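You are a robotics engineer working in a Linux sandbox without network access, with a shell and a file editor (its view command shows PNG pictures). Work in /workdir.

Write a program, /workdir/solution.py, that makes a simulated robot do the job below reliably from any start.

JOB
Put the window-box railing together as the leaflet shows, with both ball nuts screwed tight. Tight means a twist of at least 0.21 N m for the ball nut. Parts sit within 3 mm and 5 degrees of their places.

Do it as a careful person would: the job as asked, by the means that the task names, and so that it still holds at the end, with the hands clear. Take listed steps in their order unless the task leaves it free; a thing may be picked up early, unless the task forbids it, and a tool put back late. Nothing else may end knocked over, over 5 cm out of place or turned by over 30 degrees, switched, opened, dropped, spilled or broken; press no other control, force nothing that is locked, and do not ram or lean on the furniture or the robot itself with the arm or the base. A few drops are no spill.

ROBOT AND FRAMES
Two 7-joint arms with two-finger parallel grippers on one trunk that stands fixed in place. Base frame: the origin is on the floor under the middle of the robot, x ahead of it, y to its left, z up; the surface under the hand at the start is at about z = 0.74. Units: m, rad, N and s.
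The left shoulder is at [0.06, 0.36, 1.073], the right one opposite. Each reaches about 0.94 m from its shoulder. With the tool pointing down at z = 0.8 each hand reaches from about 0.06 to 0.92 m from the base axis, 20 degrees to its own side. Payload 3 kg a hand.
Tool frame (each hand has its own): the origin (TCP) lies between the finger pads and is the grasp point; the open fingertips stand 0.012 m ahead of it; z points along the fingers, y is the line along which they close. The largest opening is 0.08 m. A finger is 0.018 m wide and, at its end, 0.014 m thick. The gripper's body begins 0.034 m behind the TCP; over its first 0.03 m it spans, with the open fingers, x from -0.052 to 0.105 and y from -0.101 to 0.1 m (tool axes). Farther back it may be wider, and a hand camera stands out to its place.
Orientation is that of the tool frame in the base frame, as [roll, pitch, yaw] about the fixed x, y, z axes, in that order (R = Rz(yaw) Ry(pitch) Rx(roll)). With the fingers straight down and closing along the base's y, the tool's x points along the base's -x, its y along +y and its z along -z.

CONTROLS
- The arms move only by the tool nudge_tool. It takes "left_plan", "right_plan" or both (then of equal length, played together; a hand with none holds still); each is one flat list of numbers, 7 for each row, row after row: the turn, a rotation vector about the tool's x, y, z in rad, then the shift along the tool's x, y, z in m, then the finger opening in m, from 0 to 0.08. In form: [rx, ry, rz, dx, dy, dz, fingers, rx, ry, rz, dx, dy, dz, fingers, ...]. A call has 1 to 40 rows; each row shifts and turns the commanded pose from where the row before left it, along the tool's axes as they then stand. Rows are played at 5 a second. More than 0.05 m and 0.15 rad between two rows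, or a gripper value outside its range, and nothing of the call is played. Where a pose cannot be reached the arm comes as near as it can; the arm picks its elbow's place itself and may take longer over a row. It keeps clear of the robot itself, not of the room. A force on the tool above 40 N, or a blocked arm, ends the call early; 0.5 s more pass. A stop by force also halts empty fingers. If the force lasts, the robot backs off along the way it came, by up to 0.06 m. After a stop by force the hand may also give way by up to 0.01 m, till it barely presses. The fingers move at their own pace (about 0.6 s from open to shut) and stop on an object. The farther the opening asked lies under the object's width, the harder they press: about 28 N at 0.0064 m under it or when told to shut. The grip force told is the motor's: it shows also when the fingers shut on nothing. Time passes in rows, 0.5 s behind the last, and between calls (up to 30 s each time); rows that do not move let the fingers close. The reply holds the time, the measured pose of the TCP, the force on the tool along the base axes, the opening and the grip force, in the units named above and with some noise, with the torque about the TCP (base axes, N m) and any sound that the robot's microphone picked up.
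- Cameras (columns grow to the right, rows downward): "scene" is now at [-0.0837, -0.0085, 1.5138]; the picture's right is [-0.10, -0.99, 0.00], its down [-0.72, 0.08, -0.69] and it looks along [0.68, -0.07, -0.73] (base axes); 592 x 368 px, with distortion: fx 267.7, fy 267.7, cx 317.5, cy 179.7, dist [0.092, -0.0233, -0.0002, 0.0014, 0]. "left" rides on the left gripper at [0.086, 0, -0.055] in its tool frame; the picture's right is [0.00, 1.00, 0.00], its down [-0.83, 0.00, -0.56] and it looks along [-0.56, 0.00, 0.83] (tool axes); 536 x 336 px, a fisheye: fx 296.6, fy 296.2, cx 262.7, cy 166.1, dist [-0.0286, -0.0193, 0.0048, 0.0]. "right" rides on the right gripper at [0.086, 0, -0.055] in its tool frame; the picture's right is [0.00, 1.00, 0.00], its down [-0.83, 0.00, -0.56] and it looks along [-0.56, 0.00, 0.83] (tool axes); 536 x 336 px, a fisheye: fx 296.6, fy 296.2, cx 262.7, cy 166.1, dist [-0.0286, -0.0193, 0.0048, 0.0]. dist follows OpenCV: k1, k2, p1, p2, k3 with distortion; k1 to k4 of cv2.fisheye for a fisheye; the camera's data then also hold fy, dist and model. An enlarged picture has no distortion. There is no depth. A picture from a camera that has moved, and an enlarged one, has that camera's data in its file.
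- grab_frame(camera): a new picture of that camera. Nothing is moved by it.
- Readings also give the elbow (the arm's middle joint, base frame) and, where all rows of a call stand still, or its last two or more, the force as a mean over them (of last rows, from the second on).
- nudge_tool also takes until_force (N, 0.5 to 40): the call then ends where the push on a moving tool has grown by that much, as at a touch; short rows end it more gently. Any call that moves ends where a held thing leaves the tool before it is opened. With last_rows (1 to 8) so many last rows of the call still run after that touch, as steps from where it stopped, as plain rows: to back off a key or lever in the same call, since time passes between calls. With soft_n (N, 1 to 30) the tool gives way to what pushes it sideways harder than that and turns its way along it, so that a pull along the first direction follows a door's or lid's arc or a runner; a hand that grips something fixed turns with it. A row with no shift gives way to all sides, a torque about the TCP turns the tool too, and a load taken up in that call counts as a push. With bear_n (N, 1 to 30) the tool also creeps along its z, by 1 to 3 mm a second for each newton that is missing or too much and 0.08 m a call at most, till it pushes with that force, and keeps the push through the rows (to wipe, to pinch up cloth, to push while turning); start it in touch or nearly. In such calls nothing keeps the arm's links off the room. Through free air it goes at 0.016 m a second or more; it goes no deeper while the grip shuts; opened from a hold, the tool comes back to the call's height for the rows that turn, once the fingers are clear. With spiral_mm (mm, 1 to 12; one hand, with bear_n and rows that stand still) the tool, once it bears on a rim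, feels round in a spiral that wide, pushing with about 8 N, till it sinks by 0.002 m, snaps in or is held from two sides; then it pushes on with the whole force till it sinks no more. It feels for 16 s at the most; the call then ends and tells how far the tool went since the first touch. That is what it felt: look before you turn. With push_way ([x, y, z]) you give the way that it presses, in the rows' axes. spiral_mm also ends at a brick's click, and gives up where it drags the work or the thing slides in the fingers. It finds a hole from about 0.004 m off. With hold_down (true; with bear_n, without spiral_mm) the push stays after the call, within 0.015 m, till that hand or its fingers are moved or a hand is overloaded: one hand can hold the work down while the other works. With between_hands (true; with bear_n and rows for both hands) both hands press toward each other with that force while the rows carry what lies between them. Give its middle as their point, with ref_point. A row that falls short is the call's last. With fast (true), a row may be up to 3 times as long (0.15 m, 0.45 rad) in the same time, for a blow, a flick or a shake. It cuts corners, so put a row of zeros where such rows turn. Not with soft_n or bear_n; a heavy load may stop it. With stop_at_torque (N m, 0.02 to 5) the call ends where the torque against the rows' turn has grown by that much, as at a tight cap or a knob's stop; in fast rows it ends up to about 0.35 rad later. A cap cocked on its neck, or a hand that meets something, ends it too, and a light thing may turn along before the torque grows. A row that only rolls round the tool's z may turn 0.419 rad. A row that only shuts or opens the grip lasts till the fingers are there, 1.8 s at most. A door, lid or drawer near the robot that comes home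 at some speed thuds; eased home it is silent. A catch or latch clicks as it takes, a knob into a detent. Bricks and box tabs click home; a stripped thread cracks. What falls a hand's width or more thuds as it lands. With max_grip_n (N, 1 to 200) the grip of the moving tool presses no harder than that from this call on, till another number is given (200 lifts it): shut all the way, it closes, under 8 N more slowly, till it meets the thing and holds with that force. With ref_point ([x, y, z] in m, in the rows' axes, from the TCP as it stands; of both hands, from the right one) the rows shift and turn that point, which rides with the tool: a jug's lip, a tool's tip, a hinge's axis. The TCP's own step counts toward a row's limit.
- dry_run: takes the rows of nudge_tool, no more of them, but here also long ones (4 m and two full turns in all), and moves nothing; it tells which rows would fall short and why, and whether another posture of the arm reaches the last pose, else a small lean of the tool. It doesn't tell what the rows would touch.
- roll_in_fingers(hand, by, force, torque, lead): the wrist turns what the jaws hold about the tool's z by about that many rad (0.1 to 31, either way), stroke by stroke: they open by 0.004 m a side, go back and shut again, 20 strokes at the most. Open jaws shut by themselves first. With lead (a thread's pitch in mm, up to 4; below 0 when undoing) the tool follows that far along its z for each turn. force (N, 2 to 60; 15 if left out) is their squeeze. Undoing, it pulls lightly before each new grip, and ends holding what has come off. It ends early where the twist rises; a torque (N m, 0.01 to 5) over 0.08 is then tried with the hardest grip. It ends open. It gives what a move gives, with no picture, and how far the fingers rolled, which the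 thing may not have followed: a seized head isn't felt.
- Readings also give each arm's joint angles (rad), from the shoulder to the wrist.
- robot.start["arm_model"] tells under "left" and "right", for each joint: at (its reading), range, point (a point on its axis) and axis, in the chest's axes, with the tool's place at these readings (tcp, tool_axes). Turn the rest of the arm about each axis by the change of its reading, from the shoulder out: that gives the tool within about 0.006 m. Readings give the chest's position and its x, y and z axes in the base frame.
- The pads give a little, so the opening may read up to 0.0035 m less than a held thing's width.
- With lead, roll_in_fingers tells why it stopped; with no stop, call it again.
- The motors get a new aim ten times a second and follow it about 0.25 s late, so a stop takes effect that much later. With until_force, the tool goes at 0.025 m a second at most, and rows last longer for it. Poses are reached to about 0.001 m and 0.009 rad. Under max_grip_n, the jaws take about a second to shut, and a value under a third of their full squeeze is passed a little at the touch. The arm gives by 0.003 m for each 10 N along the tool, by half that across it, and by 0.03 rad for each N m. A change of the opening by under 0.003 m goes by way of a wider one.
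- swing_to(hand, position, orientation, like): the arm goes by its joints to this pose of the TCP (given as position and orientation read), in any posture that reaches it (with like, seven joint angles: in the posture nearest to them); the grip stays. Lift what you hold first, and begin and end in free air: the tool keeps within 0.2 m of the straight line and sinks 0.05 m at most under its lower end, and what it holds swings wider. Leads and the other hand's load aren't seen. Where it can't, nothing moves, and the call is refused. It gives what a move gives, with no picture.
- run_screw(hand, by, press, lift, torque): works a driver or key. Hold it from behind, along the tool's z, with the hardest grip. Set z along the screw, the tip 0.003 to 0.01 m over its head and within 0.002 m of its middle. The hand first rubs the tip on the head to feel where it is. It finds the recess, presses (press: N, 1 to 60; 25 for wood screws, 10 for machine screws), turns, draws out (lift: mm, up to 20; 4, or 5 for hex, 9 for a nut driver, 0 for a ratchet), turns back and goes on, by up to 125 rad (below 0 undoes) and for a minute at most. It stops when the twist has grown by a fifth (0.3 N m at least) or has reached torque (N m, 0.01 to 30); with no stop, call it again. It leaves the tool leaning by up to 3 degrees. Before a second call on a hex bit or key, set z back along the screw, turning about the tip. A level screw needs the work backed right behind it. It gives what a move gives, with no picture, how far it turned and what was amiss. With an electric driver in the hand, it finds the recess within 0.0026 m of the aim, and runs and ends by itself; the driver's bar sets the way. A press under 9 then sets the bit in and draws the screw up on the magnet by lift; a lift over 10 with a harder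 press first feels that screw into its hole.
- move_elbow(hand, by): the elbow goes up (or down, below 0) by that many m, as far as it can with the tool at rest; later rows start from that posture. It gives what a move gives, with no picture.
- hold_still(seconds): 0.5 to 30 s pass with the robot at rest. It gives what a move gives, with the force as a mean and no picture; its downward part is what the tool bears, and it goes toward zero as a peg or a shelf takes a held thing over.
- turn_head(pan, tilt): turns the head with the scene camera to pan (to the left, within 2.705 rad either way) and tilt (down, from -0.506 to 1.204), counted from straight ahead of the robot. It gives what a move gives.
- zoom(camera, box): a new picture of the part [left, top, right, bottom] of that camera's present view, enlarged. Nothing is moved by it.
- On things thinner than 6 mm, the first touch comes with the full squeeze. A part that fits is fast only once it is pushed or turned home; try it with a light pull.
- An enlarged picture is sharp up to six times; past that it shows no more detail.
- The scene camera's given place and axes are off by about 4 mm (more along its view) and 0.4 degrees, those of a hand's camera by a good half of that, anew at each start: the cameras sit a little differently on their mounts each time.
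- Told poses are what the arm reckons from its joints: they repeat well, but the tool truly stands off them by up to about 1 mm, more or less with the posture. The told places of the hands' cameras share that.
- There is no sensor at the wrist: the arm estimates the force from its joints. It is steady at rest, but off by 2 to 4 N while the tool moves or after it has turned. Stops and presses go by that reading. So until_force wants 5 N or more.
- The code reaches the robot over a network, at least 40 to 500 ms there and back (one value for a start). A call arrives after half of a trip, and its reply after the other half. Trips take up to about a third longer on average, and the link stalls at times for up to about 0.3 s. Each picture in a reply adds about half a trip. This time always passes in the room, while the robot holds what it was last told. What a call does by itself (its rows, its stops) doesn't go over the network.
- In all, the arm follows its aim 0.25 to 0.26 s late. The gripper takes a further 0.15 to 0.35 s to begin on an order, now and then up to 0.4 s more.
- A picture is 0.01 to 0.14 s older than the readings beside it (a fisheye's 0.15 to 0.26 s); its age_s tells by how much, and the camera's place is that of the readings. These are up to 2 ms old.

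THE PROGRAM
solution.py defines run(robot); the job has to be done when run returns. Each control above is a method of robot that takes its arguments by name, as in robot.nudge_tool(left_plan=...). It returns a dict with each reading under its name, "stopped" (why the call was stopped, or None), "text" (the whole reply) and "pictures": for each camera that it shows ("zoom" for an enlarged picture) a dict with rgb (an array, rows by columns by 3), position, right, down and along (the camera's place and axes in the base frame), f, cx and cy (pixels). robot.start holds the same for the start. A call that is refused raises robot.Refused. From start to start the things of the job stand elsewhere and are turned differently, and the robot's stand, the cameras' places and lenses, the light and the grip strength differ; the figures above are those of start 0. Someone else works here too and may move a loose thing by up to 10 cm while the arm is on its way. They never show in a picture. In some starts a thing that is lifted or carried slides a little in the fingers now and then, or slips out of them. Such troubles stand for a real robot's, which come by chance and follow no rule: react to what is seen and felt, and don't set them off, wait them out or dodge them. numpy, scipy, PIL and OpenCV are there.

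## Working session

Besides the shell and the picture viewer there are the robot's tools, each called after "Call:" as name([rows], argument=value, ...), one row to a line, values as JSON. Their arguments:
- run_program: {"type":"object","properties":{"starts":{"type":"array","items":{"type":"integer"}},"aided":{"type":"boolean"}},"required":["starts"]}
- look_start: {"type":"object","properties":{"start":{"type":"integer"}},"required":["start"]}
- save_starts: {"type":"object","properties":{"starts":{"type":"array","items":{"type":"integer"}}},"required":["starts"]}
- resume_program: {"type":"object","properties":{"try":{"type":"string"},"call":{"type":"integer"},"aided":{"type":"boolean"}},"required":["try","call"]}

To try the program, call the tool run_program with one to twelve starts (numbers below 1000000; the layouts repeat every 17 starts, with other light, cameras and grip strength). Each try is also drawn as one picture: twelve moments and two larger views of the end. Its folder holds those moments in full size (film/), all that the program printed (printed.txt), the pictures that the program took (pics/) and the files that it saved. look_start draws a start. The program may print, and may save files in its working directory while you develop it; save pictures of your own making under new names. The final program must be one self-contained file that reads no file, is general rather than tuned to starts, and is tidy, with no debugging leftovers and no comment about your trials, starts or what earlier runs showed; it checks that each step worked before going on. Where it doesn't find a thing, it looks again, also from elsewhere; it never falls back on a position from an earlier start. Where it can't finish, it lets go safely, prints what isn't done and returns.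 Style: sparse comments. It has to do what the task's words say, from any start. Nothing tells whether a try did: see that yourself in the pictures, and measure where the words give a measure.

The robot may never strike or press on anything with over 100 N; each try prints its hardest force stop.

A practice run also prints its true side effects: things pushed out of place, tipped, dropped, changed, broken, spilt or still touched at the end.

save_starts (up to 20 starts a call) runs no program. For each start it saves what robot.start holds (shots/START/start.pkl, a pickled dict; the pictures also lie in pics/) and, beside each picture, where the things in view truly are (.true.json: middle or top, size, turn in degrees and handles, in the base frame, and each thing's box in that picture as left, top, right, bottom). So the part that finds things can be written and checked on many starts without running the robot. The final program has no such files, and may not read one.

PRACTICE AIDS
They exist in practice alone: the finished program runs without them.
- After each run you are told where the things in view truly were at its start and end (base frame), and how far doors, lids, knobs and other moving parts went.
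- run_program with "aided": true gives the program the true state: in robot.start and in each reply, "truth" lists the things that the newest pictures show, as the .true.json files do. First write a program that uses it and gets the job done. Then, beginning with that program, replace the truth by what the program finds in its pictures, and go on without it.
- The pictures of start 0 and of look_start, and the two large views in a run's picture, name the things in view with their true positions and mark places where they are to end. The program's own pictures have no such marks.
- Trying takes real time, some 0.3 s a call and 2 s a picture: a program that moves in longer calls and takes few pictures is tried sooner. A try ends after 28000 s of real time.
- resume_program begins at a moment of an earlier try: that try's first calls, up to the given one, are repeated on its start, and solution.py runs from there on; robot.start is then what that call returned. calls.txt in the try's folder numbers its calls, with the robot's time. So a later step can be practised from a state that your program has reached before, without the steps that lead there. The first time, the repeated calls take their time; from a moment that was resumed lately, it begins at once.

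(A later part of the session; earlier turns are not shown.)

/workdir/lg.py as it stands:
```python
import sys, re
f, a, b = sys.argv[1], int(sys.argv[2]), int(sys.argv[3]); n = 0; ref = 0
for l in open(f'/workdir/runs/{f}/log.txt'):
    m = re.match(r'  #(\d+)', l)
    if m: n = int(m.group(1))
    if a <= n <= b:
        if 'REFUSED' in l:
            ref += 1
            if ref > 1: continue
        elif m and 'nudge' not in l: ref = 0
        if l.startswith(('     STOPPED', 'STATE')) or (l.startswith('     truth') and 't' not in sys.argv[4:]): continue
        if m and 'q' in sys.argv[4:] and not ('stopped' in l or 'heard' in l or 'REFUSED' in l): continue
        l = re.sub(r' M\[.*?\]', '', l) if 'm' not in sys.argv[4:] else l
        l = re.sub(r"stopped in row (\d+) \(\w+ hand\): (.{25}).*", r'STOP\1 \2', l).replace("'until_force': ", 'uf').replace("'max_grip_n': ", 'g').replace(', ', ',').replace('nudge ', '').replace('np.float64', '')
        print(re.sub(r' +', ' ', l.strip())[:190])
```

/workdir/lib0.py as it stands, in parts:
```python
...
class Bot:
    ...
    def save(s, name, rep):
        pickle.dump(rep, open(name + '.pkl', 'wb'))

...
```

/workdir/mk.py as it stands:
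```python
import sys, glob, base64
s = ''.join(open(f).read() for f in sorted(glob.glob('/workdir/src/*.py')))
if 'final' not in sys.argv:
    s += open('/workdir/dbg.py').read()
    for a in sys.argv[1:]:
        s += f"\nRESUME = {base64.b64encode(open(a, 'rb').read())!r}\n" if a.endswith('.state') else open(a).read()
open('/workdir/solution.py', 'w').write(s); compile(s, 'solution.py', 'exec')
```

Call:
resume_program(try="045_start81", call=118, aided=true)

```text
start 81: the program ran to its end; ended at 308 s after 42 calls; force stops 0; side effects: none; picture: runs/046_start81/film.png
truly, at the start (base frame, m): picket middle [0.574, 0.244, 0.848], turned -68.0 degrees; small collar middle [0.436, -0.079, 0.748], turned -112.0 degrees; finial middle [0.651, -0.451, 0.768], turned -25.0 degrees; picket middle [0.622, 0.264, 0.848], turned -68.0 degrees; small collar middle [0.638, -0.34, 0.748], turned -59.0 degrees; finial middle [0.406, -0.345, 0.768], turned 48.0 degrees; picket middle [0.67, 0.284, 0.848], turned -68.0 degrees; small collar middle [0.474, -0.166, 0.748], turned -94.0 degrees; finial middle [0.439, -0.297, 0.768], turned -6.0 degrees; picket middle [0.718, 0.304, 0.848], turned -68.0 degrees; small collar middle [0.573, -0.314, 0.748], turned 162.0 degrees; finial middle [0.75, -0.028, 0.768], turned -95.0 degrees; picket middle [0.767, 0.324, 0.848], turned -68.0 degrees; small collar middle [0.708, -0.424, 0.748], turned -18.0 degrees; finial middle [0.739, -0.538, 0.768], turned 61.0 degrees; top rail middle [0.691, -0.047, 0.747], turned -90.0 degrees
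truly, at the end (base frame, m): picket middle [0.574, 0.244, 0.848], turned -68.0 degrees; small collar middle [0.436, -0.079, 0.748], turned -112.0 degrees; finial middle [0.651, -0.451, 0.768], turned -25.0 degrees; picket middle [0.622, 0.264, 0.848], turned -68.0 degrees; small collar middle [0.638, -0.34, 0.748], turned -59.0 degrees; finial middle [0.406, -0.345, 0.768], turned 48.0 degrees; picket middle [0.67, 0.284, 0.848], turned -68.0 degrees; small collar middle [0.474, -0.166, 0.748], turned -94.0 degrees; finial middle [0.439, -0.297, 0.768], turned -6.0 degrees; picket middle [0.718, 0.304, 0.848], turned -68.0 degrees; small collar middle [0.573, -0.314, 0.748], turned 162.0 degrees; finial middle [0.446, 0.046, 0.768], turned 0.0 degrees; picket middle [0.767, 0.324, 0.848], turned -68.0 degrees; small collar middle [0.708, -0.424, 0.748], turned -18.0 degrees; finial middle [0.739, -0.538, 0.768], turned 61.0 degrees; top rail middle [0.692, -0.1, 0.747], turned -90.0 degrees
Not done: 5 x picket not fitted; 5 x picket collar not fitted; 1 x rail not fitted; 2 x ball nut not fitted; 5 x finial not fitted
draw[-0.   -0.06  0.  ]; calls 160 pictures 31 sim 308.2 real 111 cpu 21 rss 387
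```

```bash
cd /workdir && python3 lg.py 046_start81 118 162 | head -60; grep -c . o1.txt; grep -A8 "TROUBLE\|CRASH\|LOOP\|NOQ\|NOROUTE" o1.txt | grep "TROUBLE\|CRASH\|LOOP\|NOQ\|NOROUTE\|Error\|File" | cut -c1-250
```

```text
#119 224.1 r 4 p[0.5288,0.1253,1.0003] w0.0499 F[-1.2,0.8,-0.3] q[-0.2,2.0,-1.7,0.8,-0.8]
#120 226.7 swing r p[0.5786,-0.4362,1.1086] w0.0499 F[-0.7,-1.1,-2.5] q[-0.1,2.2,-0.9,1.1,-0.5]
#121 229.0 swing r p[0.2998,-0.6202,1.15] w0.0499 F[-3.2,-0.6,-4.2] q[0.0,2.5,0.0,1.3,-0.2]
#122 231.7 swing l p[0.6237,0.4321,1.145] w0.08 F[-1.4,-0.5,-1.0] q[0.1,1.9,-0.0,1.3,0.2]
#123 234.4 swing l p[0.6821,-0.0455,1.0008] w0.08 F[-0.1,-1.0,-0.5] q[0.0,1.2,-0.0,1.2,0.6]
#124 236.5 l 2 p[0.6822,-0.0468,0.9995] w0.0499 F[-0.7,-0.5,-1.1] q[0.0,1.2,-0.0,1.2,0.6]
fit v027_aim settle rail d[0.8,-0.5,-0.0,-0.0,-0.0,1.8] s 0.77 like 0.81 cl 0.79
#127 239.8 l 7 p[0.6823,-0.0462,0.7919] w0.0499 F[0.4,1.4,0.9] q[0.0,1.3,-0.0,0.9,0.6]
#128 241.4 l 5 {uf7} p[0.682,-0.0458,0.7684] w0.0499 F[0.1,-3.3,-0.8] q[0.0,1.3,-0.0,0.8,0.6]
#129 245.6 l 18 {'bear_n': 8,'push_way': [5.891714373965043e-13,2.2330802860330887e-12,1.0]} p[0.6834,-0.1061,0.7666] w0.0495 F[-2.2,1.1,7.4] q[0.0,1.0,-0.0,1.0,0.6]
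#130 246.9 l 4 p[0.682,-0.1061,0.7911] w0.0499 F[-1.0,-1.1,-1.9] q[0.0,1.0,-0.0,1.0,0.6]
look_round
#131 248.5 swing l p[0.6038,-0.1067,1.0697] w0.0499 F[0.5,-2.4,-0.9] q[0.0,1.1,0.1,1.5,0.7]
find_rail
#134 253.2 swing l p[0.5255,-0.2689,1.0697] w0.0499 F[-0.4,-1.6,-1.7] q[-0.0,0.9,-0.1,1.4,1.0]
#137 256.1 swing l p[0.6471,0.0706,1.0701] w0.0499 F[-1.5,-1.6,0.1] q[-0.0,1.3,0.1,1.6,0.4]
look_round
missing {}
missing {}
rail [ 0.6921 -0.0992 0.747 ] yaw -1 tilt 0
DRAG True
DRAG False
carry finial [ 0.7498 -0.027 0.7677] yaw -5 tilt 0 right cost 0.15 open 0.042 hand yaw 175 z [ 0. -0. -1.] > yaw -90 z [ 0. -0. -1.] at [0.445 0.045 0.74 ] finial [0.4452 0.0454 0.7677] yaw 
take finial [ 0.7498 -0.027 0.7677] yaw -5 tilt 0 right cost 0.15 open 0.042 hand yaw 175 z [ 0. -0. -1.] > yaw -90 z [ 0. -0. -1.] at [0.445 0.045 0.74 ]
#140 273.4 swing l p[0.567,0.4539,1.1626] w0.0499 F[-0.5,-1.9,-0.8] q[-0.1,1.9,0.1,1.5,0.1]
#141 275.4 swing l p[0.2994,0.6202,1.1496] w0.0499 F[-1.7,-1.0,-0.8] q[0.0,2.5,0.0,1.3,-0.2]
#142 277.5 swing r p[0.637,-0.4698,1.1539] w0.0499 F[-3.7,-1.1,-3.2] q[0.1,1.8,0.0,1.3,0.2]
#143 280.2 swing r p[0.7496,-0.0279,1.0004] w0.0499 F[-3.2,-1.0,-2.7] q[0.0,1.0,-0.0,1.3,0.5]
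fit v031_aim settle finial d[-0.4,-0.3,0.0,-0.0,-0.0,-6.9] s 0.85 like 0.93 cl 0.81
#146 284.2 r 7 p[0.7501,-0.0266,0.8153] w0.0419 F[-4.0,-1.5,-2.7] q[0.0,1.1,-0.0,1.0,0.5]
#147 286.8 r 3 {uf8} p[0.749,-0.0274,0.767] w0.0419 F[1.1,0.4,-1.1] q[0.0,1.1,-0.0,0.9,0.6]
#148 287.5 r 1 {uf8} p[0.7487,-0.0272,0.7659] w0.0419 F[-0.4,0.1,-0.1] q[0.0,1.1,-0.0,0.9,0.6]
#149 288.9 r 2 {g200} p[0.7499,-0.0268,0.7662] w0.0216 F[0.1,0.4,2.4] q[0.0,1.1,-0.0,0.9,0.6]
#150 289.9 r 2 p[0.749,-0.0277,0.7808] w0.0219 F[0.2,0.2,-1.0] q[0.0,1.1,-0.0,0.9,0.6]
set_down
#151 295.3 r 21 p[0.445,0.046,0.816] w0.0216 F[0.4,1.5,1.4] q[0.4,2.2,-0.3,0.5,-0.5]
#152 296.1 r 1 p[0.4454,0.0449,0.8061] w0.0216 F[0.3,2.7,2.1] q[0.4,2.2,-0.4,0.5,-0.5]
#153 296.9 r 1 p[0.4455,0.0458,0.8058] w0.0216 F[0.7,1.1,2.1] q[0.4,2.2,-0.4,0.5,-0.5]
#154 299.0 r 8 {uf7} p[0.4447,0.0466,0.7712] w0.0216 F[-0.1,0.7,-0.8] q[0.3,2.1,-0.4,0.5,-0.5]
#155 301.0 r 6 {uf7} p[0.446,0.046,0.7661] w0.0216 F[-0.1,-0.2,0.5] q[0.3,2.1,-0.4,0.5,-0.5] ["STOP6 the force on the tool cha
#156 302.4 r 2 {g200} p[0.446,0.0459,0.7661] w0.0327 F[-0.3,-0.2,-0.4] q[0.3,2.1,-0.4,0.4,-0.5]
#157 303.3 r 2 p[0.4449,0.0453,0.8207] w0.0327 F[-1.3,0.3,-1.8] q[0.4,2.2,-0.3,0.5,-0.5]
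CLEAR True
#158 304.8 r 4 p[0.4454,0.0455,0.9996] w0.0327 F[0.7,0.2,-2.7] q[0.5,2.1,-0.1,0.9,-0.7]
#159 306.4 swing r p[0.5236,-0.3705,1.0891] w0.0327 F[0.6,-0.7,-2.1] q[0.2,2.3,-0.0,1.1,-0.5]
#160 308.2 swing r p[0.2996,-0.6202,1.1497] w0.0327 F[-1.1,-2.7,-3.4] q[0.0,2.5,0.0,1.3,-0.2]
105
82 0472 finial [ 0.07  -0.015] yaw 176 tilt 0: carry finial(NOROUTE); fit 0.4 39s
```

```bash
cd /workdir && cp -r src src_v12 && python3 mk.py final && cp solution.py final_v12.py && wc -l solution.py && awk 'length > 120' solution.py | wc -l && grep -n "#" solution.py | cut -c1-170; grep -n "open(\|print(\|truth\|^import\|^from" solution.py; head -20 solution.py
```

```text
1862 solution.py
0
16:# ---------------------------------------------------------------- poses (4 x 4 matrices)
57:# ---------------------------------------------------------------- shapes
145:# ---------------------------------------------------------------- the kit, each part standing on z = 0
188:# places: along the base; seat: height of the part's foot when home; entry: height at which it meets the work;
189:# depth: how far it is pushed on from above; hold: height of the pads on the part; turns: in how many ways it fits;
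190:# rests: the tilts at which it may lie on the table; rights: a tilt from which it falls upright.
241:# ---------------------------------------------------------------- pictures
420:# ---------------------------------------------------------------- finding things on the table
494:        # Its long edges fit anywhere; only the holes and ends tell its place lengthwise.
579:# ---------------------------------------------------------------- arms
777:# ---------------------------------------------------------------- planning
788:# source and goal are the part's poses as the grasp sees them; grasp is the tool's pose in that frame.
1082:# ---------------------------------------------------------------- the job
1100:    # ---- what is where
1302:    # ---- getting about
1339:    # ---- picking
1407:    # ---- fitting
1446:                # The rail hides most of the base, so this picture counts for half.
1561:    # ---- moving parts to where they can be taken
1783:    # ---- the steps
2:import functools
3:import itertools
4:from collections import namedtuple
6:import cv2
7:import numpy as np
8:from scipy.spatial import ConvexHull
9:from scipy.spatial.transform import Rotation
1859:            print('Stopped:', trouble)
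1862:    print('Not done: ' + '; '.join(notes) if notes else 'The railing is assembled.')
"""Assembles the window-box railing: post collars, pickets, picket collars, top rail, ball nuts, finials."""
import functools
import itertools
from collections import namedtuple

import cv2
import numpy as np
from scipy.spatial import ConvexHull
from scipy.spatial.transform import Rotation

TABLE = 0.74
X, Y, Z = np.eye(3)
norm = np.linalg.norm


# ---------------------------------------------------------------- poses (4 x 4 matrices)

def frame(p=(0, 0, 0), rot=(0, 0, 0)):
    T = np.eye(4)
    T[:3, :3] = cv2.Rodrigues(np.array(rot, float))[0] if np.ndim(rot) == 1 else rot
```

Call:
run_program(starts=[84,85,86,87,88,89,90,91,92,94])

```text
start 84: the program ran to its end; ended at 1482 s after 618 calls; force stops 0; side effects: none; picture: runs/047_start84/film.png
truly, at the start (base frame, m): picket middle [0.464, 0.446, 0.848], turned -85.0 degrees; small collar middle [0.656, -0.323, 0.748], turned 152.0 degrees; finial middle [0.646, -0.381, 0.768], turned 8.0 degrees; picket middle [0.516, 0.45, 0.848], turned -85.0 degrees; small collar middle [0.48, 0.079, 0.748], turned 21.0 degrees; finial middle [0.385, -0.396, 0.768], turned 160.0 degrees; picket middle [0.568, 0.455, 0.848], turned -85.0 degrees; small collar middle [0.422, -0.157, 0.748], turned -35.0 degrees; finial middle [0.665, -0.207, 0.768], turned 95.0 degrees; picket middle [0.62, 0.46, 0.848], turned -85.0 degrees; small collar middle [0.474, -0.145, 0.748], turned -72.0 degrees; finial middle [0.728, 0.021, 0.768], turned -94.0 degrees; picket middle [0.672, 0.464, 0.848], turned -85.0 degrees; small collar middle [0.752, -0.083, 0.748], turned -141.0 degrees; finial middle [0.633, -0.159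, 0.768], turned -150.0 degrees; top rail middle [0.424, 0.167, 0.747], turned -93.0 degrees
truly, at the end (base frame, m): picket middle [0.591, -0.012, 0.852], turned -90.0 degrees; small collar middle [0.59, 0.043, 0.794], turned -90.0 degrees; finial middle [0.591, 0.044, 0.958], turned 90.0 degrees; picket middle [0.59, 0.212, 0.851], turned 0.0 degrees; small collar middle [0.591, -0.013, 0.794], turned 0.0 degrees; finial middle [0.592, -0.012, 0.958], turned 90.0 degrees; picket middle [0.591, 0.044, 0.851], turned -90.0 degrees; small collar middle [0.59, 0.155, 0.794], turned -180.0 degrees; finial middle [0.591, 0.1, 0.958], turned -180.0 degrees; picket middle [0.591, 0.1, 0.851], turned -90.0 degrees; small collar middle [0.59, 0.211, 0.794], turned -180.0 degrees; finial middle [0.591, 0.156, 0.958], turned 90.0 degrees; picket middle [0.59, 0.156, 0.851], turned -90.0 degrees; small collar middle [0.59, 0.099, 0.794], turned -90.0 degrees; finial middle [0.59, 0.212, 0.958], turned 180.0 degrees; top rail middle [0.591, 0.099, 0.923], turned -90.0 degrees
The railing is assembled.

start 85: the program ran to its end; ended at 1598 s after 647 calls; force stops 0; side effects: none; picture: runs/047_start85/film.png
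truly, at the start (base frame, m): picket middle [0.691, 0.351, 0.848], turned -89.0 degrees; small collar middle [0.803, -0.055, 0.748], turned -117.0 degrees; finial middle [0.673, -0.283, 0.768], turned 143.0 degrees; picket middle [0.743, 0.352, 0.848], turned -89.0 degrees; small collar middle [0.552, -0.198, 0.748], turned 176.0 degrees; finial middle [0.858, 0.002, 0.768], turned -149.0 degrees; picket middle [0.795, 0.352, 0.848], turned -89.0 degrees; small collar middle [0.496, -0.012, 0.748], turned 139.0 degrees; finial middle [0.603, -0.172, 0.768], turned -173.0 degrees; picket middle [0.847, 0.353, 0.848], turned -89.0 degrees; small collar middle [0.727, -0.262, 0.748], turned -31.0 degrees; finial middle [0.591, -0.257, 0.768], turned 1.0 degrees; picket middle [0.899, 0.353, 0.848], turned -89.0 degrees; small collar middle [0.824, 0.086, 0.748], turned 23.0 degrees; finial middle [0.759, -0.323, 0.768], turned 113.0 degrees; top rail middle [0.552, 0.04, 0.747], turned -88.0 degrees
truly, at the end (base frame, m): picket middle [0.69, -0.006, 0.851], turned -90.0 degrees; small collar middle [0.69, -0.007, 0.794], turned -90.0 degrees; finial middle [0.691, 0.049, 0.958], turned -90.0 degrees; picket middle [0.69, 0.05, 0.851], turned 0.0 degrees; small collar middle [0.689, 0.05, 0.794], turned -180.0 degrees; finial middle [0.691, -0.062, 0.958], turned -180.0 degrees; picket middle [0.69, -0.062, 0.851], turned -90.0 degrees; small collar middle [0.69, -0.062, 0.794], turned 90.0 degrees; finial middle [0.69, 0.162, 0.958], turned 90.0 degrees; picket middle [0.69, 0.106, 0.851], turned -90.0 degrees; small collar middle [0.689, 0.161, 0.794], turned -180.0 degrees; finial middle [0.69, 0.105, 0.958], turned 0.0 degrees; picket middle [0.69, 0.162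, 0.851], turned 90.0 degrees; small collar middle [0.689, 0.106, 0.794], turned 90.0 degrees; finial middle [0.69, -0.007, 0.958], turned 180.0 degrees; top rail middle [0.689, 0.049, 0.923], turned -90.0 degrees
The railing is assembled.

start 86: the program ran to its end; ended at 1565 s after 585 calls; force stops 0; side effects: none; picture: runs/047_start86/film.png
truly, at the start (base frame, m): picket middle [0.591, 0.248, 0.848], turned -72.0 degrees; small collar middle [0.497, -0.499, 0.748], turned 90.0 degrees; finial middle [0.497, -0.34, 0.768], turned -54.0 degrees; picket middle [0.64, 0.264, 0.848], turned -72.0 degrees; small collar middle [0.528, -0.443, 0.748], turned -139.0 degrees; finial middle [0.514, -0.114, 0.768], turned 7.0 degrees; picket middle [0.69, 0.279, 0.848], turned -72.0 degrees; small collar middle [0.588, -0.106, 0.748], turned 69.0 degrees; finial middle [0.796, -0.514, 0.768], turned 164.0 degrees; picket middle [0.739, 0.295, 0.848], turned -72.0 degrees; small collar middle [0.82, -0.193, 0.748], turned -112.0 degrees; finial middle [0.78, -0.463, 0.768], turned -58.0 degrees; picket middle [0.789, 0.311, 0.848], turned -72.0 degrees; small collar middle [0.689, -0.295, 0.748], turned 33.0 degrees; finial middle [0.794, 0.007, 0.768], turned -167.0 degrees; top rail middle [0.494, 0.133, 0.747], turned 91.0 degrees
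truly, at the end (base frame, m): picket middle [0.689, -0.162, 0.851], turned -90.0 degrees; small collar middle [0.689, -0.105, 0.794], turned 180.0 degrees; finial middle [0.69, -0.162, 0.958], turned -90.0 degrees; picket middle [0.689, 0.062, 0.851], turned 0.0 degrees; small collar middle [0.689, -0.049, 0.794], turned -90.0 degrees; finial middle [0.69, 0.007, 0.958], turned 0.0 degrees; picket middle [0.689, 0.006, 0.851], turned -90.0 degrees; small collar middle [0.689, 0.006, 0.794], turned 90.0 degrees; finial middle [0.69, -0.105, 0.958], turned -180.0 degrees; picket middle [0.689, -0.05, 0.851], turned -90.0 degrees; small collar middle [0.69, -0.161, 0.794], turned -90.0 degrees; finial middle [0.69, -0.049, 0.958], turned 0.0 degrees; picket middle [0.689, -0.106, 0.851], turned -90.0 degrees; small collar middle [0.689, 0.062, 0.794], turned -90.0 degrees; finial middle [0.688, 0.063, 0.958], turned 89.0 degrees; top rail middle [0.689, -0.051, 0.923], turned 90.0 degrees
The railing is assembled.

start 87: the program ran to its end; ended at 1847 s after 741 calls; force stops 0; side effects: none; picture: runs/047_start87/film.png
truly, at the start (base frame, m): picket middle [0.466, 0.303, 0.848], turned -102.0 degrees; small collar middle [0.441, -0.334, 0.748], turned 84.0 degrees; finial middle [0.463, -0.428, 0.768], turned 167.0 degrees; picket middle [0.517, 0.292, 0.848], turned -102.0 degrees; small collar middle [0.52, -0.408, 0.748], turned -165.0 degrees; finial middle [0.373, -0.1, 0.768], turned 31.0 degrees; picket middle [0.568, 0.28, 0.848], turned -102.0 degrees; small collar middle [0.652, -0.305, 0.748], turned -62.0 degrees; finial middle [0.699, -0.492, 0.768], turned -32.0 degrees; picket middle [0.619, 0.269, 0.848],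 turned -102.0 degrees; small collar middle [0.743, -0.377, 0.748], turned 31.0 degrees; finial middle [0.815, -0.086, 0.768], turned 24.0 degrees; picket middle [0.67, 0.258, 0.848], turned -102.0 degrees; small collar middle [0.371, -0.271, 0.748], turned -96.0 degrees; finial middle [0.42, -0.271, 0.768], turned 178.0 degrees; top rail middle [0.451, -0.012, 0.747], turned -91.0 degrees
truly, at the end (base frame, m): picket middle [0.593, -0.16, 0.851], turned -91.0 degrees; small collar middle [0.594, -0.048, 0.794], turned -1.0 degrees; finial middle [0.595, 0.064, 0.958], turned 179.0 degrees; picket middle [0.595, 0.008, 0.851], turned -91.0 degrees; small collar middle [0.594, 0.008, 0.794], turned -91.0 degrees; finial middle [0.594, 0.009, 0.958], turned -1.0 degrees; picket middle [0.593, -0.104, 0.851], turned -91.0 degrees; small collar middle [0.592, -0.16, 0.794], turned -91.0 degrees; finial middle [0.593, -0.104, 0.958], turned -1.0 degrees; picket middle [0.595, 0.064, 0.851], turned -91.0 degrees; small collar middle [0.593, -0.104, 0.794], turned -1.0 degrees; finial middle [0.593, -0.16, 0.958], turned 179.0 degrees; picket middle [0.594, -0.048, 0.851], turned -91.0 degrees; small collar middle [0.595, 0.063, 0.794], turned 90.0 degrees; finial middle [0.593, -0.049, 0.958], turned 179.0 degrees; top rail middle [0.595, -0.049, 0.923], turned -91.0 degrees
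The railing is assembled.

start 88: the program ran to its end; ended at 1457 s after 567 calls; force stops 0; side effects: none; picture: runs/047_start88/film.png
truly, at the start (base frame, m): picket middle [0.476, 0.331, 0.848], turned -76.0 degrees; small collar middle [0.679, -0.348, 0.748], turned -172.0 degrees; finial middle [0.422, -0.357, 0.768], turned -163.0 degrees; picket middle [0.526, 0.343, 0.848], turned -76.0 degrees; small collar middle [0.377, -0.017, 0.748], turned 61.0 degrees; finial middle [0.548, -0.435, 0.768], turned -36.0 degrees; picket middle [0.577, 0.355, 0.848], turned -76.0 degrees; small collar middle [0.392, -0.074, 0.748], turned -152.0 degrees; finial middle [0.741, -0.369, 0.768], turned -23.0 degrees; picket middle [0.627, 0.368, 0.848], turned -76.0 degrees; small collar middle [0.709, 0.045, 0.748], turned 162.0 degrees; finial middle [0.673, -0.274, 0.768], turned -109.0 degrees; picket middle [0.678, 0.38, 0.848], turned -76.0 degrees; small collar middle [0.523, -0.254, 0.748], turned -95.0 degrees; finial middle [0.786, -0.002, 0.768], turned 112.0 degrees; top rail middle [0.445, 0.0, 0.747], turned -90.0 degrees
truly, at the end (base frame, m): picket middle [0.59, 0.111, 0.851], turned 0.0 degrees; small collar middle [0.589, 0.111, 0.794], turned 0.0 degrees; finial middle [0.59, -0.057, 0.958], turned -90.0 degrees; picket middle [0.59, 0.055, 0.851], turned -90.0 degrees; small collar middle [0.589, -0.113, 0.794], turned 91.0 degrees; finial middle [0.591, -0.112, 0.958], turned -90.0 degrees; picket middle [0.59, -0.001, 0.851], turned -90.0 degrees; small collar middle [0.59, -0.057, 0.794], turned -180.0 degrees; finial middle [0.589, 0.055, 0.958], turned 90.0 degrees; picket middle [0.59, -0.057, 0.851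], turned -90.0 degrees; small collar middle [0.589, 0.055, 0.794], turned 0.0 degrees; finial middle [0.589, -0.001, 0.958], turned 0.0 degrees; picket middle [0.59, -0.113, 0.851], turned -90.0 degrees; small collar middle [0.589, -0.001, 0.794], turned -90.0 degrees; finial middle [0.591, 0.11, 0.958], turned 0.0 degrees; top rail middle [0.59, 0.0, 0.923], turned -90.0 degrees
The railing is assembled.

start 89: the program ran to its end; ended at 1761 s after 714 calls; force stops 0; side effects: none; picture: runs/047_start89/film.png
truly, at the start (base frame, m): picket middle [0.5, 0.369, 0.848], turned -61.0 degrees; small collar middle [0.441, -0.193, 0.748], turned 179.0 degrees; finial middle [0.798, -0.337, 0.768], turned 144.0 degrees; picket middle [0.546, 0.394, 0.848], turned -61.0 degrees; small collar middle [0.472, -0.132, 0.748], turned -123.0 degrees; finial middle [0.538, -0.135, 0.768], turned 46.0 degrees; picket middle [0.591, 0.419, 0.848], turned -61.0 degrees; small collar middle [0.598, -0.16, 0.748], turned 31.0 degrees; finial middle [0.685, -0.411, 0.768], turned 20.0 degrees; picket middle [0.637, 0.444, 0.848], turned -61.0 degrees; small collar middle [0.551, -0.452, 0.748], turned 72.0 degrees; finial middle [0.791, -0.179, 0.768], turned -148.0 degrees; picket middle [0.682, 0.469, 0.848], turned -61.0 degrees; small collar middle [0.478, -0.307, 0.748], turned -101.0 degrees; finial middle [0.539, 0.075, 0.768], turned -19.0 degrees; top rail middle [0.495, 0.1, 0.747], turned -90.0 degrees
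truly, at the end (base frame, m): picket middle [0.632, 0.156, 0.851], turned 1.0 degrees; small collar middle [0.632, 0.156, 0.794], turned 1.0 degrees; finial middle [0.629, 0.212, 0.958], turned -180.0 degrees; picket middle [0.633, 0.1, 0.851], turned -89.0 degrees; small collar middle [0.635, -0.012, 0.794], turned -179.0 degrees; finial middle [0.631, 0.157, 0.958], turned 91.0 degrees; picket middle [0.634, 0.044, 0.851], turned -89.0 degrees; small collar middle [0.63, 0.212, 0.794], turned -89.0 degrees; finial middle [0.634, 0.101, 0.958], turned 91.0 degrees; picket middle [0.635, -0.012, 0.851], turned -89.0 degrees; small collar middle [0.634, 0.044, 0.794], turned -179.0 degrees; finial middle [0.636, -0.013, 0.958], turned -179.0 degrees; picket middle [0.63, 0.212, 0.852], turned -179.0 degrees; small collar middle [0.633, 0.1, 0.794], turned 1.0 degrees; finial middle [0.634, 0.044, 0.958], turned -89.0 degrees; top rail middle [0.633, 0.099, 0.923], turned -89.0 degrees
The railing is assembled.

start 90: the program ran to its end; ended at 1565 s after 596 calls; force stops 0; side effects: none; picture: runs/047_start90/film.png
truly, at the start (base frame, m): picket middle [0.508, 0.367, 0.848], turned -102.0 degrees; small collar middle [0.493, -0.04, 0.748], turned -131.0 degrees; finial middle [0.575, -0.371, 0.768], turned 178.0 degrees; picket middle [0.559, 0.355, 0.848], turned -102.0 degrees; small collar middle [0.789, -0.207, 0.748], turned 43.0 degrees; finial middle [0.81, -0.435, 0.768], turned 94.0 degrees; picket middle [0.61, 0.344, 0.848], turned -102.0 degrees; small collar middle [0.826, -0.083, 0.748], turned -172.0 degrees; finial middle [0.483, -0.184, 0.768], turned -166.0 degrees; picket middle [0.661, 0.333, 0.848],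 turned -102.0 degrees; small collar middle [0.49, -0.119, 0.748], turned 46.0 degrees; finial middle [0.565, -0.485, 0.768], turned 164.0 degrees; picket middle [0.711, 0.322, 0.848], turned -102.0 degrees; small collar middle [0.66, -0.436, 0.748], turned 105.0 degrees; finial middle [0.794, 0.011, 0.768], turned 93.0 degrees; top rail middle [0.545, 0.0, 0.747], turned -90.0 degrees
truly, at the end (base frame, m): picket middle [0.69, -0.112, 0.851], turned -90.0 degrees; small collar middle [0.69, 0.112, 0.794], turned -90.0 degrees; finial middle [0.69, 0.056, 0.958], turned -90.0 degrees; picket middle [0.69, -0.056, 0.851], turned -90.0 degrees; small collar middle [0.69, -0.112, 0.794], turned -90.0 degrees; finial middle [0.69, -0.113, 0.958], turned 0.0 degrees; picket middle [0.69, 0.0, 0.851], turned -90.0 degrees; small collar middle [0.69, 0.0, 0.794], turned -91.0 degrees; finial middle [0.691, -0.056, 0.958], turned 180.0 degrees; picket middle [0.69, 0.056, 0.851], turned -90.0 degrees; small collar middle [0.689, 0.055, 0.794], turned 90.0 degrees; finial middle [0.69, -0.001, 0.958], turned 180.0 degrees; picket middle [0.69, 0.112, 0.851], turned -90.0 degrees; small collar middle [0.69, -0.056, 0.794], turned -179.0 degrees; finial middle [0.69, 0.112, 0.958], turned -180.0 degrees; top rail middle [0.69, -0.001, 0.923], turned -90.0 degrees
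The railing is assembled.

start 91: the program ran to its end; ended at 1773 s after 759 calls; force stops 0; side effects: none; picture: runs/047_start91/film.png
truly, at the start (base frame, m): picket middle [0.502, 0.362, 0.848], turned -102.0 degrees; small collar middle [0.425, -0.32, 0.748], turned -37.0 degrees; finial middle [0.426, -0.125, 0.768], turned 11.0 degrees; picket middle [0.553, 0.352, 0.848], turned -102.0 degrees; small collar middle [0.683, -0.222, 0.748], turned 114.0 degrees; finial middle [0.738, -0.385, 0.768], turned 85.0 degrees; picket middle [0.604, 0.341, 0.848], turned -102.0 degrees; small collar middle [0.672, -0.42, 0.748], turned 169.0 degrees; finial middle [0.57, -0.328, 0.768], turned -171.0 degrees; picket middle [0.655, 0.33, 0.848], turned -102.0 degrees; small collar middle [0.48, -0.233, 0.748], turned -22.0 degrees; finial middle [0.711, 0.052, 0.768], turned -94.0 degrees; picket middle [0.706, 0.32, 0.848], turned -102.0 degrees; small collar middle [0.737, -0.117, 0.748], turned -6.0 degrees; finial middle [0.461, -0.172, 0.768], turned -129.0 degrees; top rail middle [0.403, 0.165, 0.747], turned -96.0 degrees
truly, at the end (base frame, m): picket middle [0.59, -0.063, 0.851], turned -90.0 degrees; small collar middle [0.59, -0.063, 0.794], turned 0.0 degrees; finial middle [0.59, -0.064, 0.958], turned 90.0 degrees; picket middle [0.59, -0.007, 0.851], turned -90.0 degrees; small collar middle [0.589, -0.007, 0.794], turned 0.0 degrees; finial middle [0.59, 0.106, 0.958], turned 180.0 degrees; picket middle [0.59, 0.049, 0.851], turned -90.0 degrees; small collar middle [0.589, 0.05, 0.794], turned 90.0 degrees; finial middle [0.589, 0.161, 0.958], turned -180.0 degrees; picket middle [0.59, 0.105, 0.851], turned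 -90.0 degrees; small collar middle [0.589, 0.105, 0.794], turned -90.0 degrees; finial middle [0.589, -0.006, 0.958], turned -180.0 degrees; picket middle [0.589, 0.161, 0.851], turned 0.0 degrees; small collar middle [0.589, 0.161, 0.794], turned -90.0 degrees; finial middle [0.59, 0.05, 0.958], turned -90.0 degrees; top rail middle [0.589, 0.049, 0.923], turned -90.0 degrees
The railing is assembled.

start 92: the program ran to its end; ended at 1544 s after 545 calls; force stops 0; side effects: none; picture: runs/047_start92/film.png
truly, at the start (base frame, m): picket middle [0.531, 0.362, 0.848], turned -98.0 degrees; small collar middle [0.736, -0.179, 0.748], turned 55.0 degrees; finial middle [0.489, -0.487, 0.768], turned -25.0 degrees; picket middle [0.582, 0.355, 0.848], turned -98.0 degrees; small collar middle [0.623, -0.453, 0.748], turned 157.0 degrees; finial middle [0.739, -0.242, 0.768], turned 90.0 degrees; picket middle [0.634, 0.347, 0.848], turned -98.0 degrees; small collar middle [0.389, -0.314, 0.748], turned -100.0 degrees; finial middle [0.535, -0.237, 0.768], turned 133.0 degrees; picket middle [0.685, 0.34, 0.848], turned -98.0 degrees; small collar middle [0.743, -0.125, 0.748], turned 56.0 degrees; finial middle [0.727, -0.044, 0.768], turned 163.0 degrees; picket middle [0.737, 0.333, 0.848], turned -98.0 degrees; small collar middle [0.69, -0.505, 0.748], turned -21.0 degrees; finial middle [0.644, -0.341, 0.768], turned 20.0 degrees; top rail middle [0.443, 0.046, 0.747], turned -104.0 degrees
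truly, at the end (base frame, m): picket middle [0.59, -0.112, 0.851], turned -90.0 degrees; small collar middle [0.589, 0.055, 0.794], turned 0.0 degrees; finial middle [0.59, -0.112, 0.958], turned -90.0 degrees; picket middle [0.59, -0.056, 0.851], turned -90.0 degrees; small collar middle [0.59, -0.056, 0.794], turned -90.0 degrees; finial middle [0.591, 0.056, 0.958], turned 180.0 degrees; picket middle [0.59, 0.0, 0.851], turned -90.0 degrees; small collar middle [0.589, -0.001, 0.794], turned 0.0 degrees; finial middle [0.59, 0.112, 0.958], turned -180.0 degrees; picket middle [0.59, 0.056, 0.851], turned -90.0 degrees; small collar middle [0.589, 0.112, 0.794], turned -90.0 degrees; finial middle [0.59, -0.056, 0.958], turned -90.0 degrees; picket middle [0.589, 0.112, 0.851], turned -90.0 degrees; small collar middle [0.589, -0.112, 0.794], turned 90.0 degrees; finial middle [0.59, 0.0, 0.958], turned 90.0 degrees; top rail middle [0.59, 0.0, 0.923], turned -90.0 degrees
The railing is assembled.

start 94: the program ran to its end; ended at 1584 s after 666 calls; force stops 0; side effects: none; picture: runs/047_start94/film.png
truly, at the start (base frame, m): picket middle [0.511, 0.34, 0.848], turned -98.0 degrees; small collar middle [0.741, 0.038, 0.748], turned 35.0 degrees; finial middle [0.506, -0.315, 0.768], turned 20.0 degrees; picket middle [0.563, 0.332, 0.848], turned -98.0 degrees; small collar middle [0.698, -0.247, 0.748], turned -107.0 degrees; finial middle [0.647, -0.296, 0.768], turned 174.0 degrees; picket middle [0.614, 0.325, 0.848], turned -98.0 degrees; small collar middle [0.582, -0.401, 0.748], turned -1.0 degrees; finial middle [0.435, -0.002, 0.768], turned 85.0 degrees; picket middle [0.665, 0.317, 0.848], turned -98.0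 degrees; small collar middle [0.456, -0.253, 0.748], turned -69.0 degrees; finial middle [0.748, -0.248, 0.768], turned 178.0 degrees; picket middle [0.717, 0.31, 0.848], turned -98.0 degrees; small collar middle [0.795, 0.042, 0.748], turned 53.0 degrees; finial middle [0.771, -0.443, 0.768], turned -63.0 degrees; top rail middle [0.498, -0.007, 0.747], turned 85.0 degrees
truly, at the end (base frame, m): picket middle [0.64, -0.112, 0.851], turned -90.0 degrees; small collar middle [0.639, 0.112, 0.794], turned 0.0 degrees; finial middle [0.64, 0.001, 0.958], turned 90.0 degrees; picket middle [0.639, -0.056, 0.851], turned -90.0 degrees; small collar middle [0.639, -0.057, 0.794], turned -90.0 degrees; finial middle [0.638, 0.057, 0.958], turned -180.0 degrees; picket middle [0.64, 0.0, 0.851], turned -90.0 degrees; small collar middle [0.639, 0.0, 0.794], turned 90.0 degrees; finial middle [0.64, -0.113, 0.958], turned 180.0 degrees; picket middle [0.639, 0.056, 0.852], turned -90.0 degrees; small collar middle [0.639, 0.055, 0.794], turned 0.0 degrees; finial middle [0.639, 0.114, 0.958], turned -90.0 degrees; picket middle [0.64, 0.112, 0.852], turned -90.0 degrees; small collar middle [0.639, -0.112, 0.794], turned 90.0 degrees; finial middle [0.639, -0.055, 0.958], turned 0.0 degrees; top rail middle [0.639, 0.0, 0.923], turned 90.0 degrees
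The railing is assembled.
```

```bash
cd /workdir; ls runs/047_start84 runs/047_start84/film; ls runs/047_start84/pics | wc -l; ls runs/047_start84/pics | tail -4; python3 -c "
from PIL import Image; print(Image.open('runs/047_start84/film.png').size)"; grep -c . o1.txt; grep "TROUBLE\|CRASH\|LOOP\|NOQ\|Error" o1.txt | cut -c1-230; grep -c NOROUTE o1.txt; head -c 600 runs/047_start87/calls.txt; awk '{print $4}' runs/047_start87/calls.txt | sort | uniq -c
```

```text
runs/047_start84:
calls.txt
film
film.png
pics
printed.txt
solution.py

runs/047_start84/film:
00_0s.png
01_39s.png
02_80s.png
03_148s.png
04_213s.png
05_330s.png
06_454s.png
07_629s.png
08_924s.png
09_1099s.png
10_1294s.png
11_1482s.png
212
665_zoom.json
665_zoom.png
671_zoom.json
671_zoom.png
(1280, 1000)
305
68 0150 picket [0.045 0.232] yaw 100 tilt 90: carry picket collar; carry rail; TROUBLE no picket can be reached 39s
78 0145 picket [-0.02   0.229] yaw -104 tilt 90: carry rail; TROUBLE no picket can be reached 52s
83 0148 picket [0.086 0.226] yaw -98 tilt 90: carry rail; carry picket collar; TROUBLE no picket can be reached 42s
66 0149 picket [0.027 0.246] yaw 87 tilt 90: carry rail; TROUBLE no picket can be reached 35s
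80 0169 picket [0.068 0.217] yaw 63 tilt 90: carry picket collar; carry finial; TROUBLE no picket can be reached 35s
82 0207 picket [0.005 0.261] yaw 76 tilt 90: TROUBLE no picket can be reached 32s
1
1 2.1 s swing_to
2 5.5 s swing_to
3 6.7 s turn_head
4 7.8 s hold_still
5 7.9 s zoom
6 8.2 s zoom
7 13.9 s swing_to
8 15.0 s hold_still
9 15.2 s zoom
10 16.9 s swing_to
11 18.1 s hold_still
12 18.2 s zoom
13 20.3 s swing_to
14 21.4 s hold_still
15 21.6 s zoom
16 23.8 s swing_to
17 25.0 s hold_still
18 25.1 s zoom
19 26.8 s swing_to
20 27.9 s hold_still
21 28.0 s zoom
22 31.8 s swing_to
23 32.9 s hold_still
24 33.0 s zoom
25 35.4 s swing_to
26 36.5 s hold_still
27 36.6 s zoom
28 39.1 s swing_to
29 40.2 s hold_still
30 40.4 s zoom
31 43.0 s swing_to
32 44.1 s hold_still
33 44.2 s zoom
34 46.7 s s    113 hold_still
    394 nudge_tool
      6 roll_in_fingers
     94 swing_to
      1 turn_head
    133 zoom
```

View /workdir/runs/047_start87/film.png

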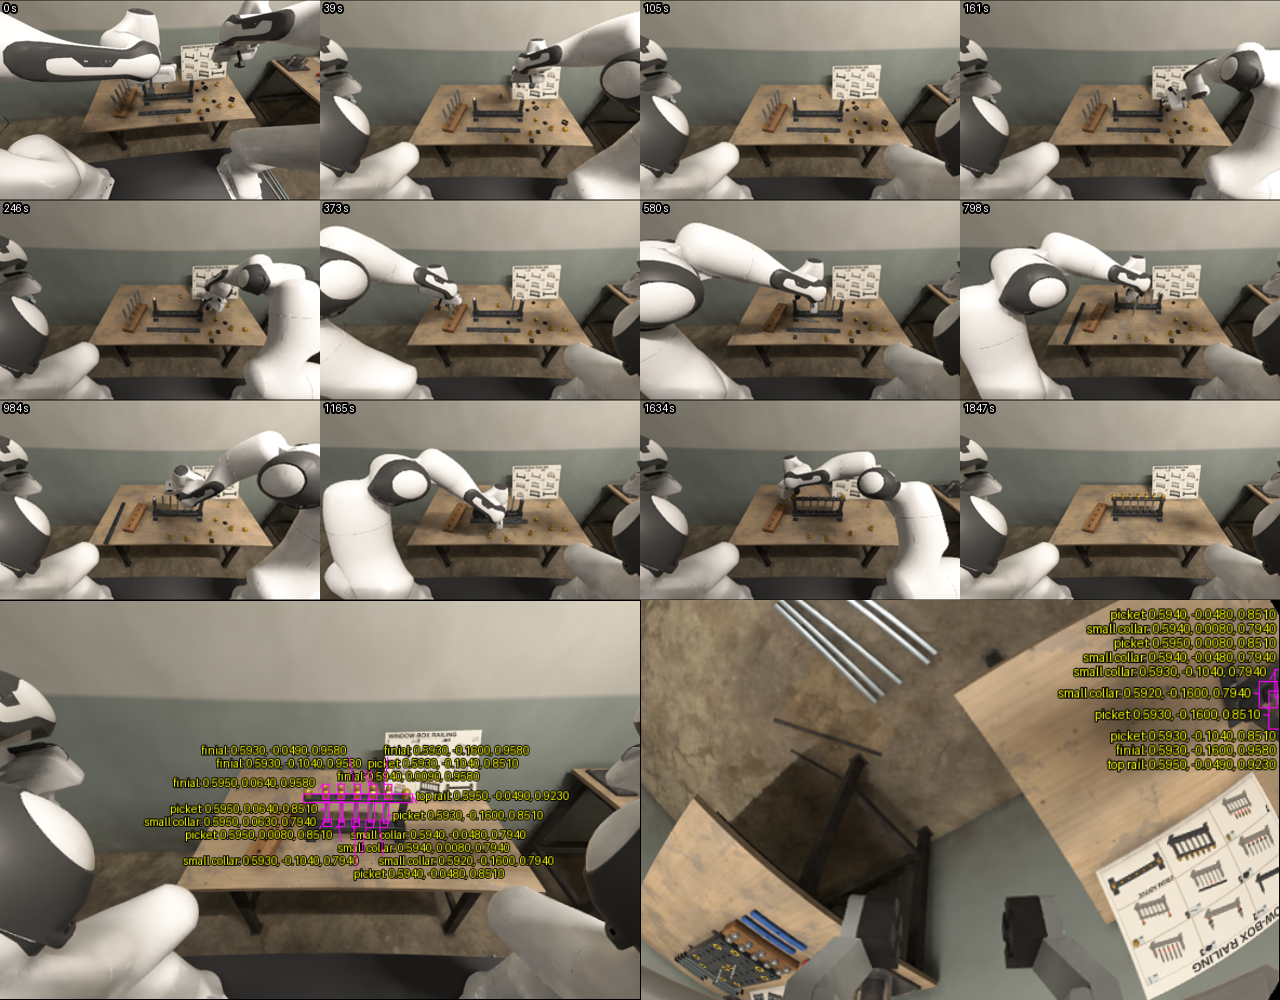

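```bash
cd /workdir && cat > t77.py <<'E'
import glob, sys, json, os, numpy as np
from PIL import Image, ImageDraw
run = sys.argv[1]; dirs = sorted(glob.glob(f'runs/{run}_*'))
W, H = 420, 260; M = Image.new('RGB', (W * 4, H * 3))
for i, d in enumerate(dirs):
    f = sorted(glob.glob(d + '/film/*.png'))[-1]; im = Image.open(f).convert('RGB'); w, h = im.size
    im = im.crop((int(w * 0.30), int(h * 0.30), int(w * 0.82), int(h * 0.82))).resize((W, H), Image.LANCZOS)
    im = Image.fromarray((255 * (np.array(im) / 255.) ** 0.7).astype('uint8')); ImageDraw.Draw(im).text((4, 4), d[-7:], fill='yellow'); M.paste(im, (i % 4 * W, i // 4 * H))
M.save('m.png')
S = 250; M = Image.new('RGB', (S * 6, S * 4 * len(dirs) // 6 + S))
k = 0
for d in dirs:
    calls = [l.split() for l in open(d + '/calls.txt')]; names = [c[3] for c in calls if len(c) > 3]
    pics = sorted(glob.glob(d + '/pics/*_zoom.png')); assert len(pics) == names.count('zoom'), (len(pics), names.count('zoom'))
    rolls = [i for i, n in enumerate(names) if n == 'roll_in_fingers']
    ends = [r for r, nxt in zip(rolls, rolls[1:] + [9999]) if 'zoom' in names[r:nxt]]
    print(d, len(rolls), ends)
    for r in ends:
        n = names[:r].count('zoom')
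        for j in (1, 2)[:2] if len(ends) == 2 else (2,):
            im = Image.open(pics[n + j]).convert('RGB'); im.thumbnail((S, S)); im = Image.fromarray((255 * (np.array(im) / 255.) ** 0.6).astype('uint8'))
            ImageDraw.Draw(im).text((4, 4), d[-2:], fill='red'); M.paste(im, (k % 6 * S, k // 6 * S)); k += 1
M.save('m2.png')
E
python3 t77.py 047
```

```text
runs/047_start84 6 [417, 454]
runs/047_start85 7 [455, 515]
runs/047_start86 6 [442, 477]
runs/047_start87 6 [580, 621]
runs/047_start88 6 [417, 451]
runs/047_start89 8 [533, 600]
runs/047_start90 6 [417, 463]
runs/047_start91 6 [466, 495]
runs/047_start92 6 [407, 438]
runs/047_start94 6 [507, 556]
```

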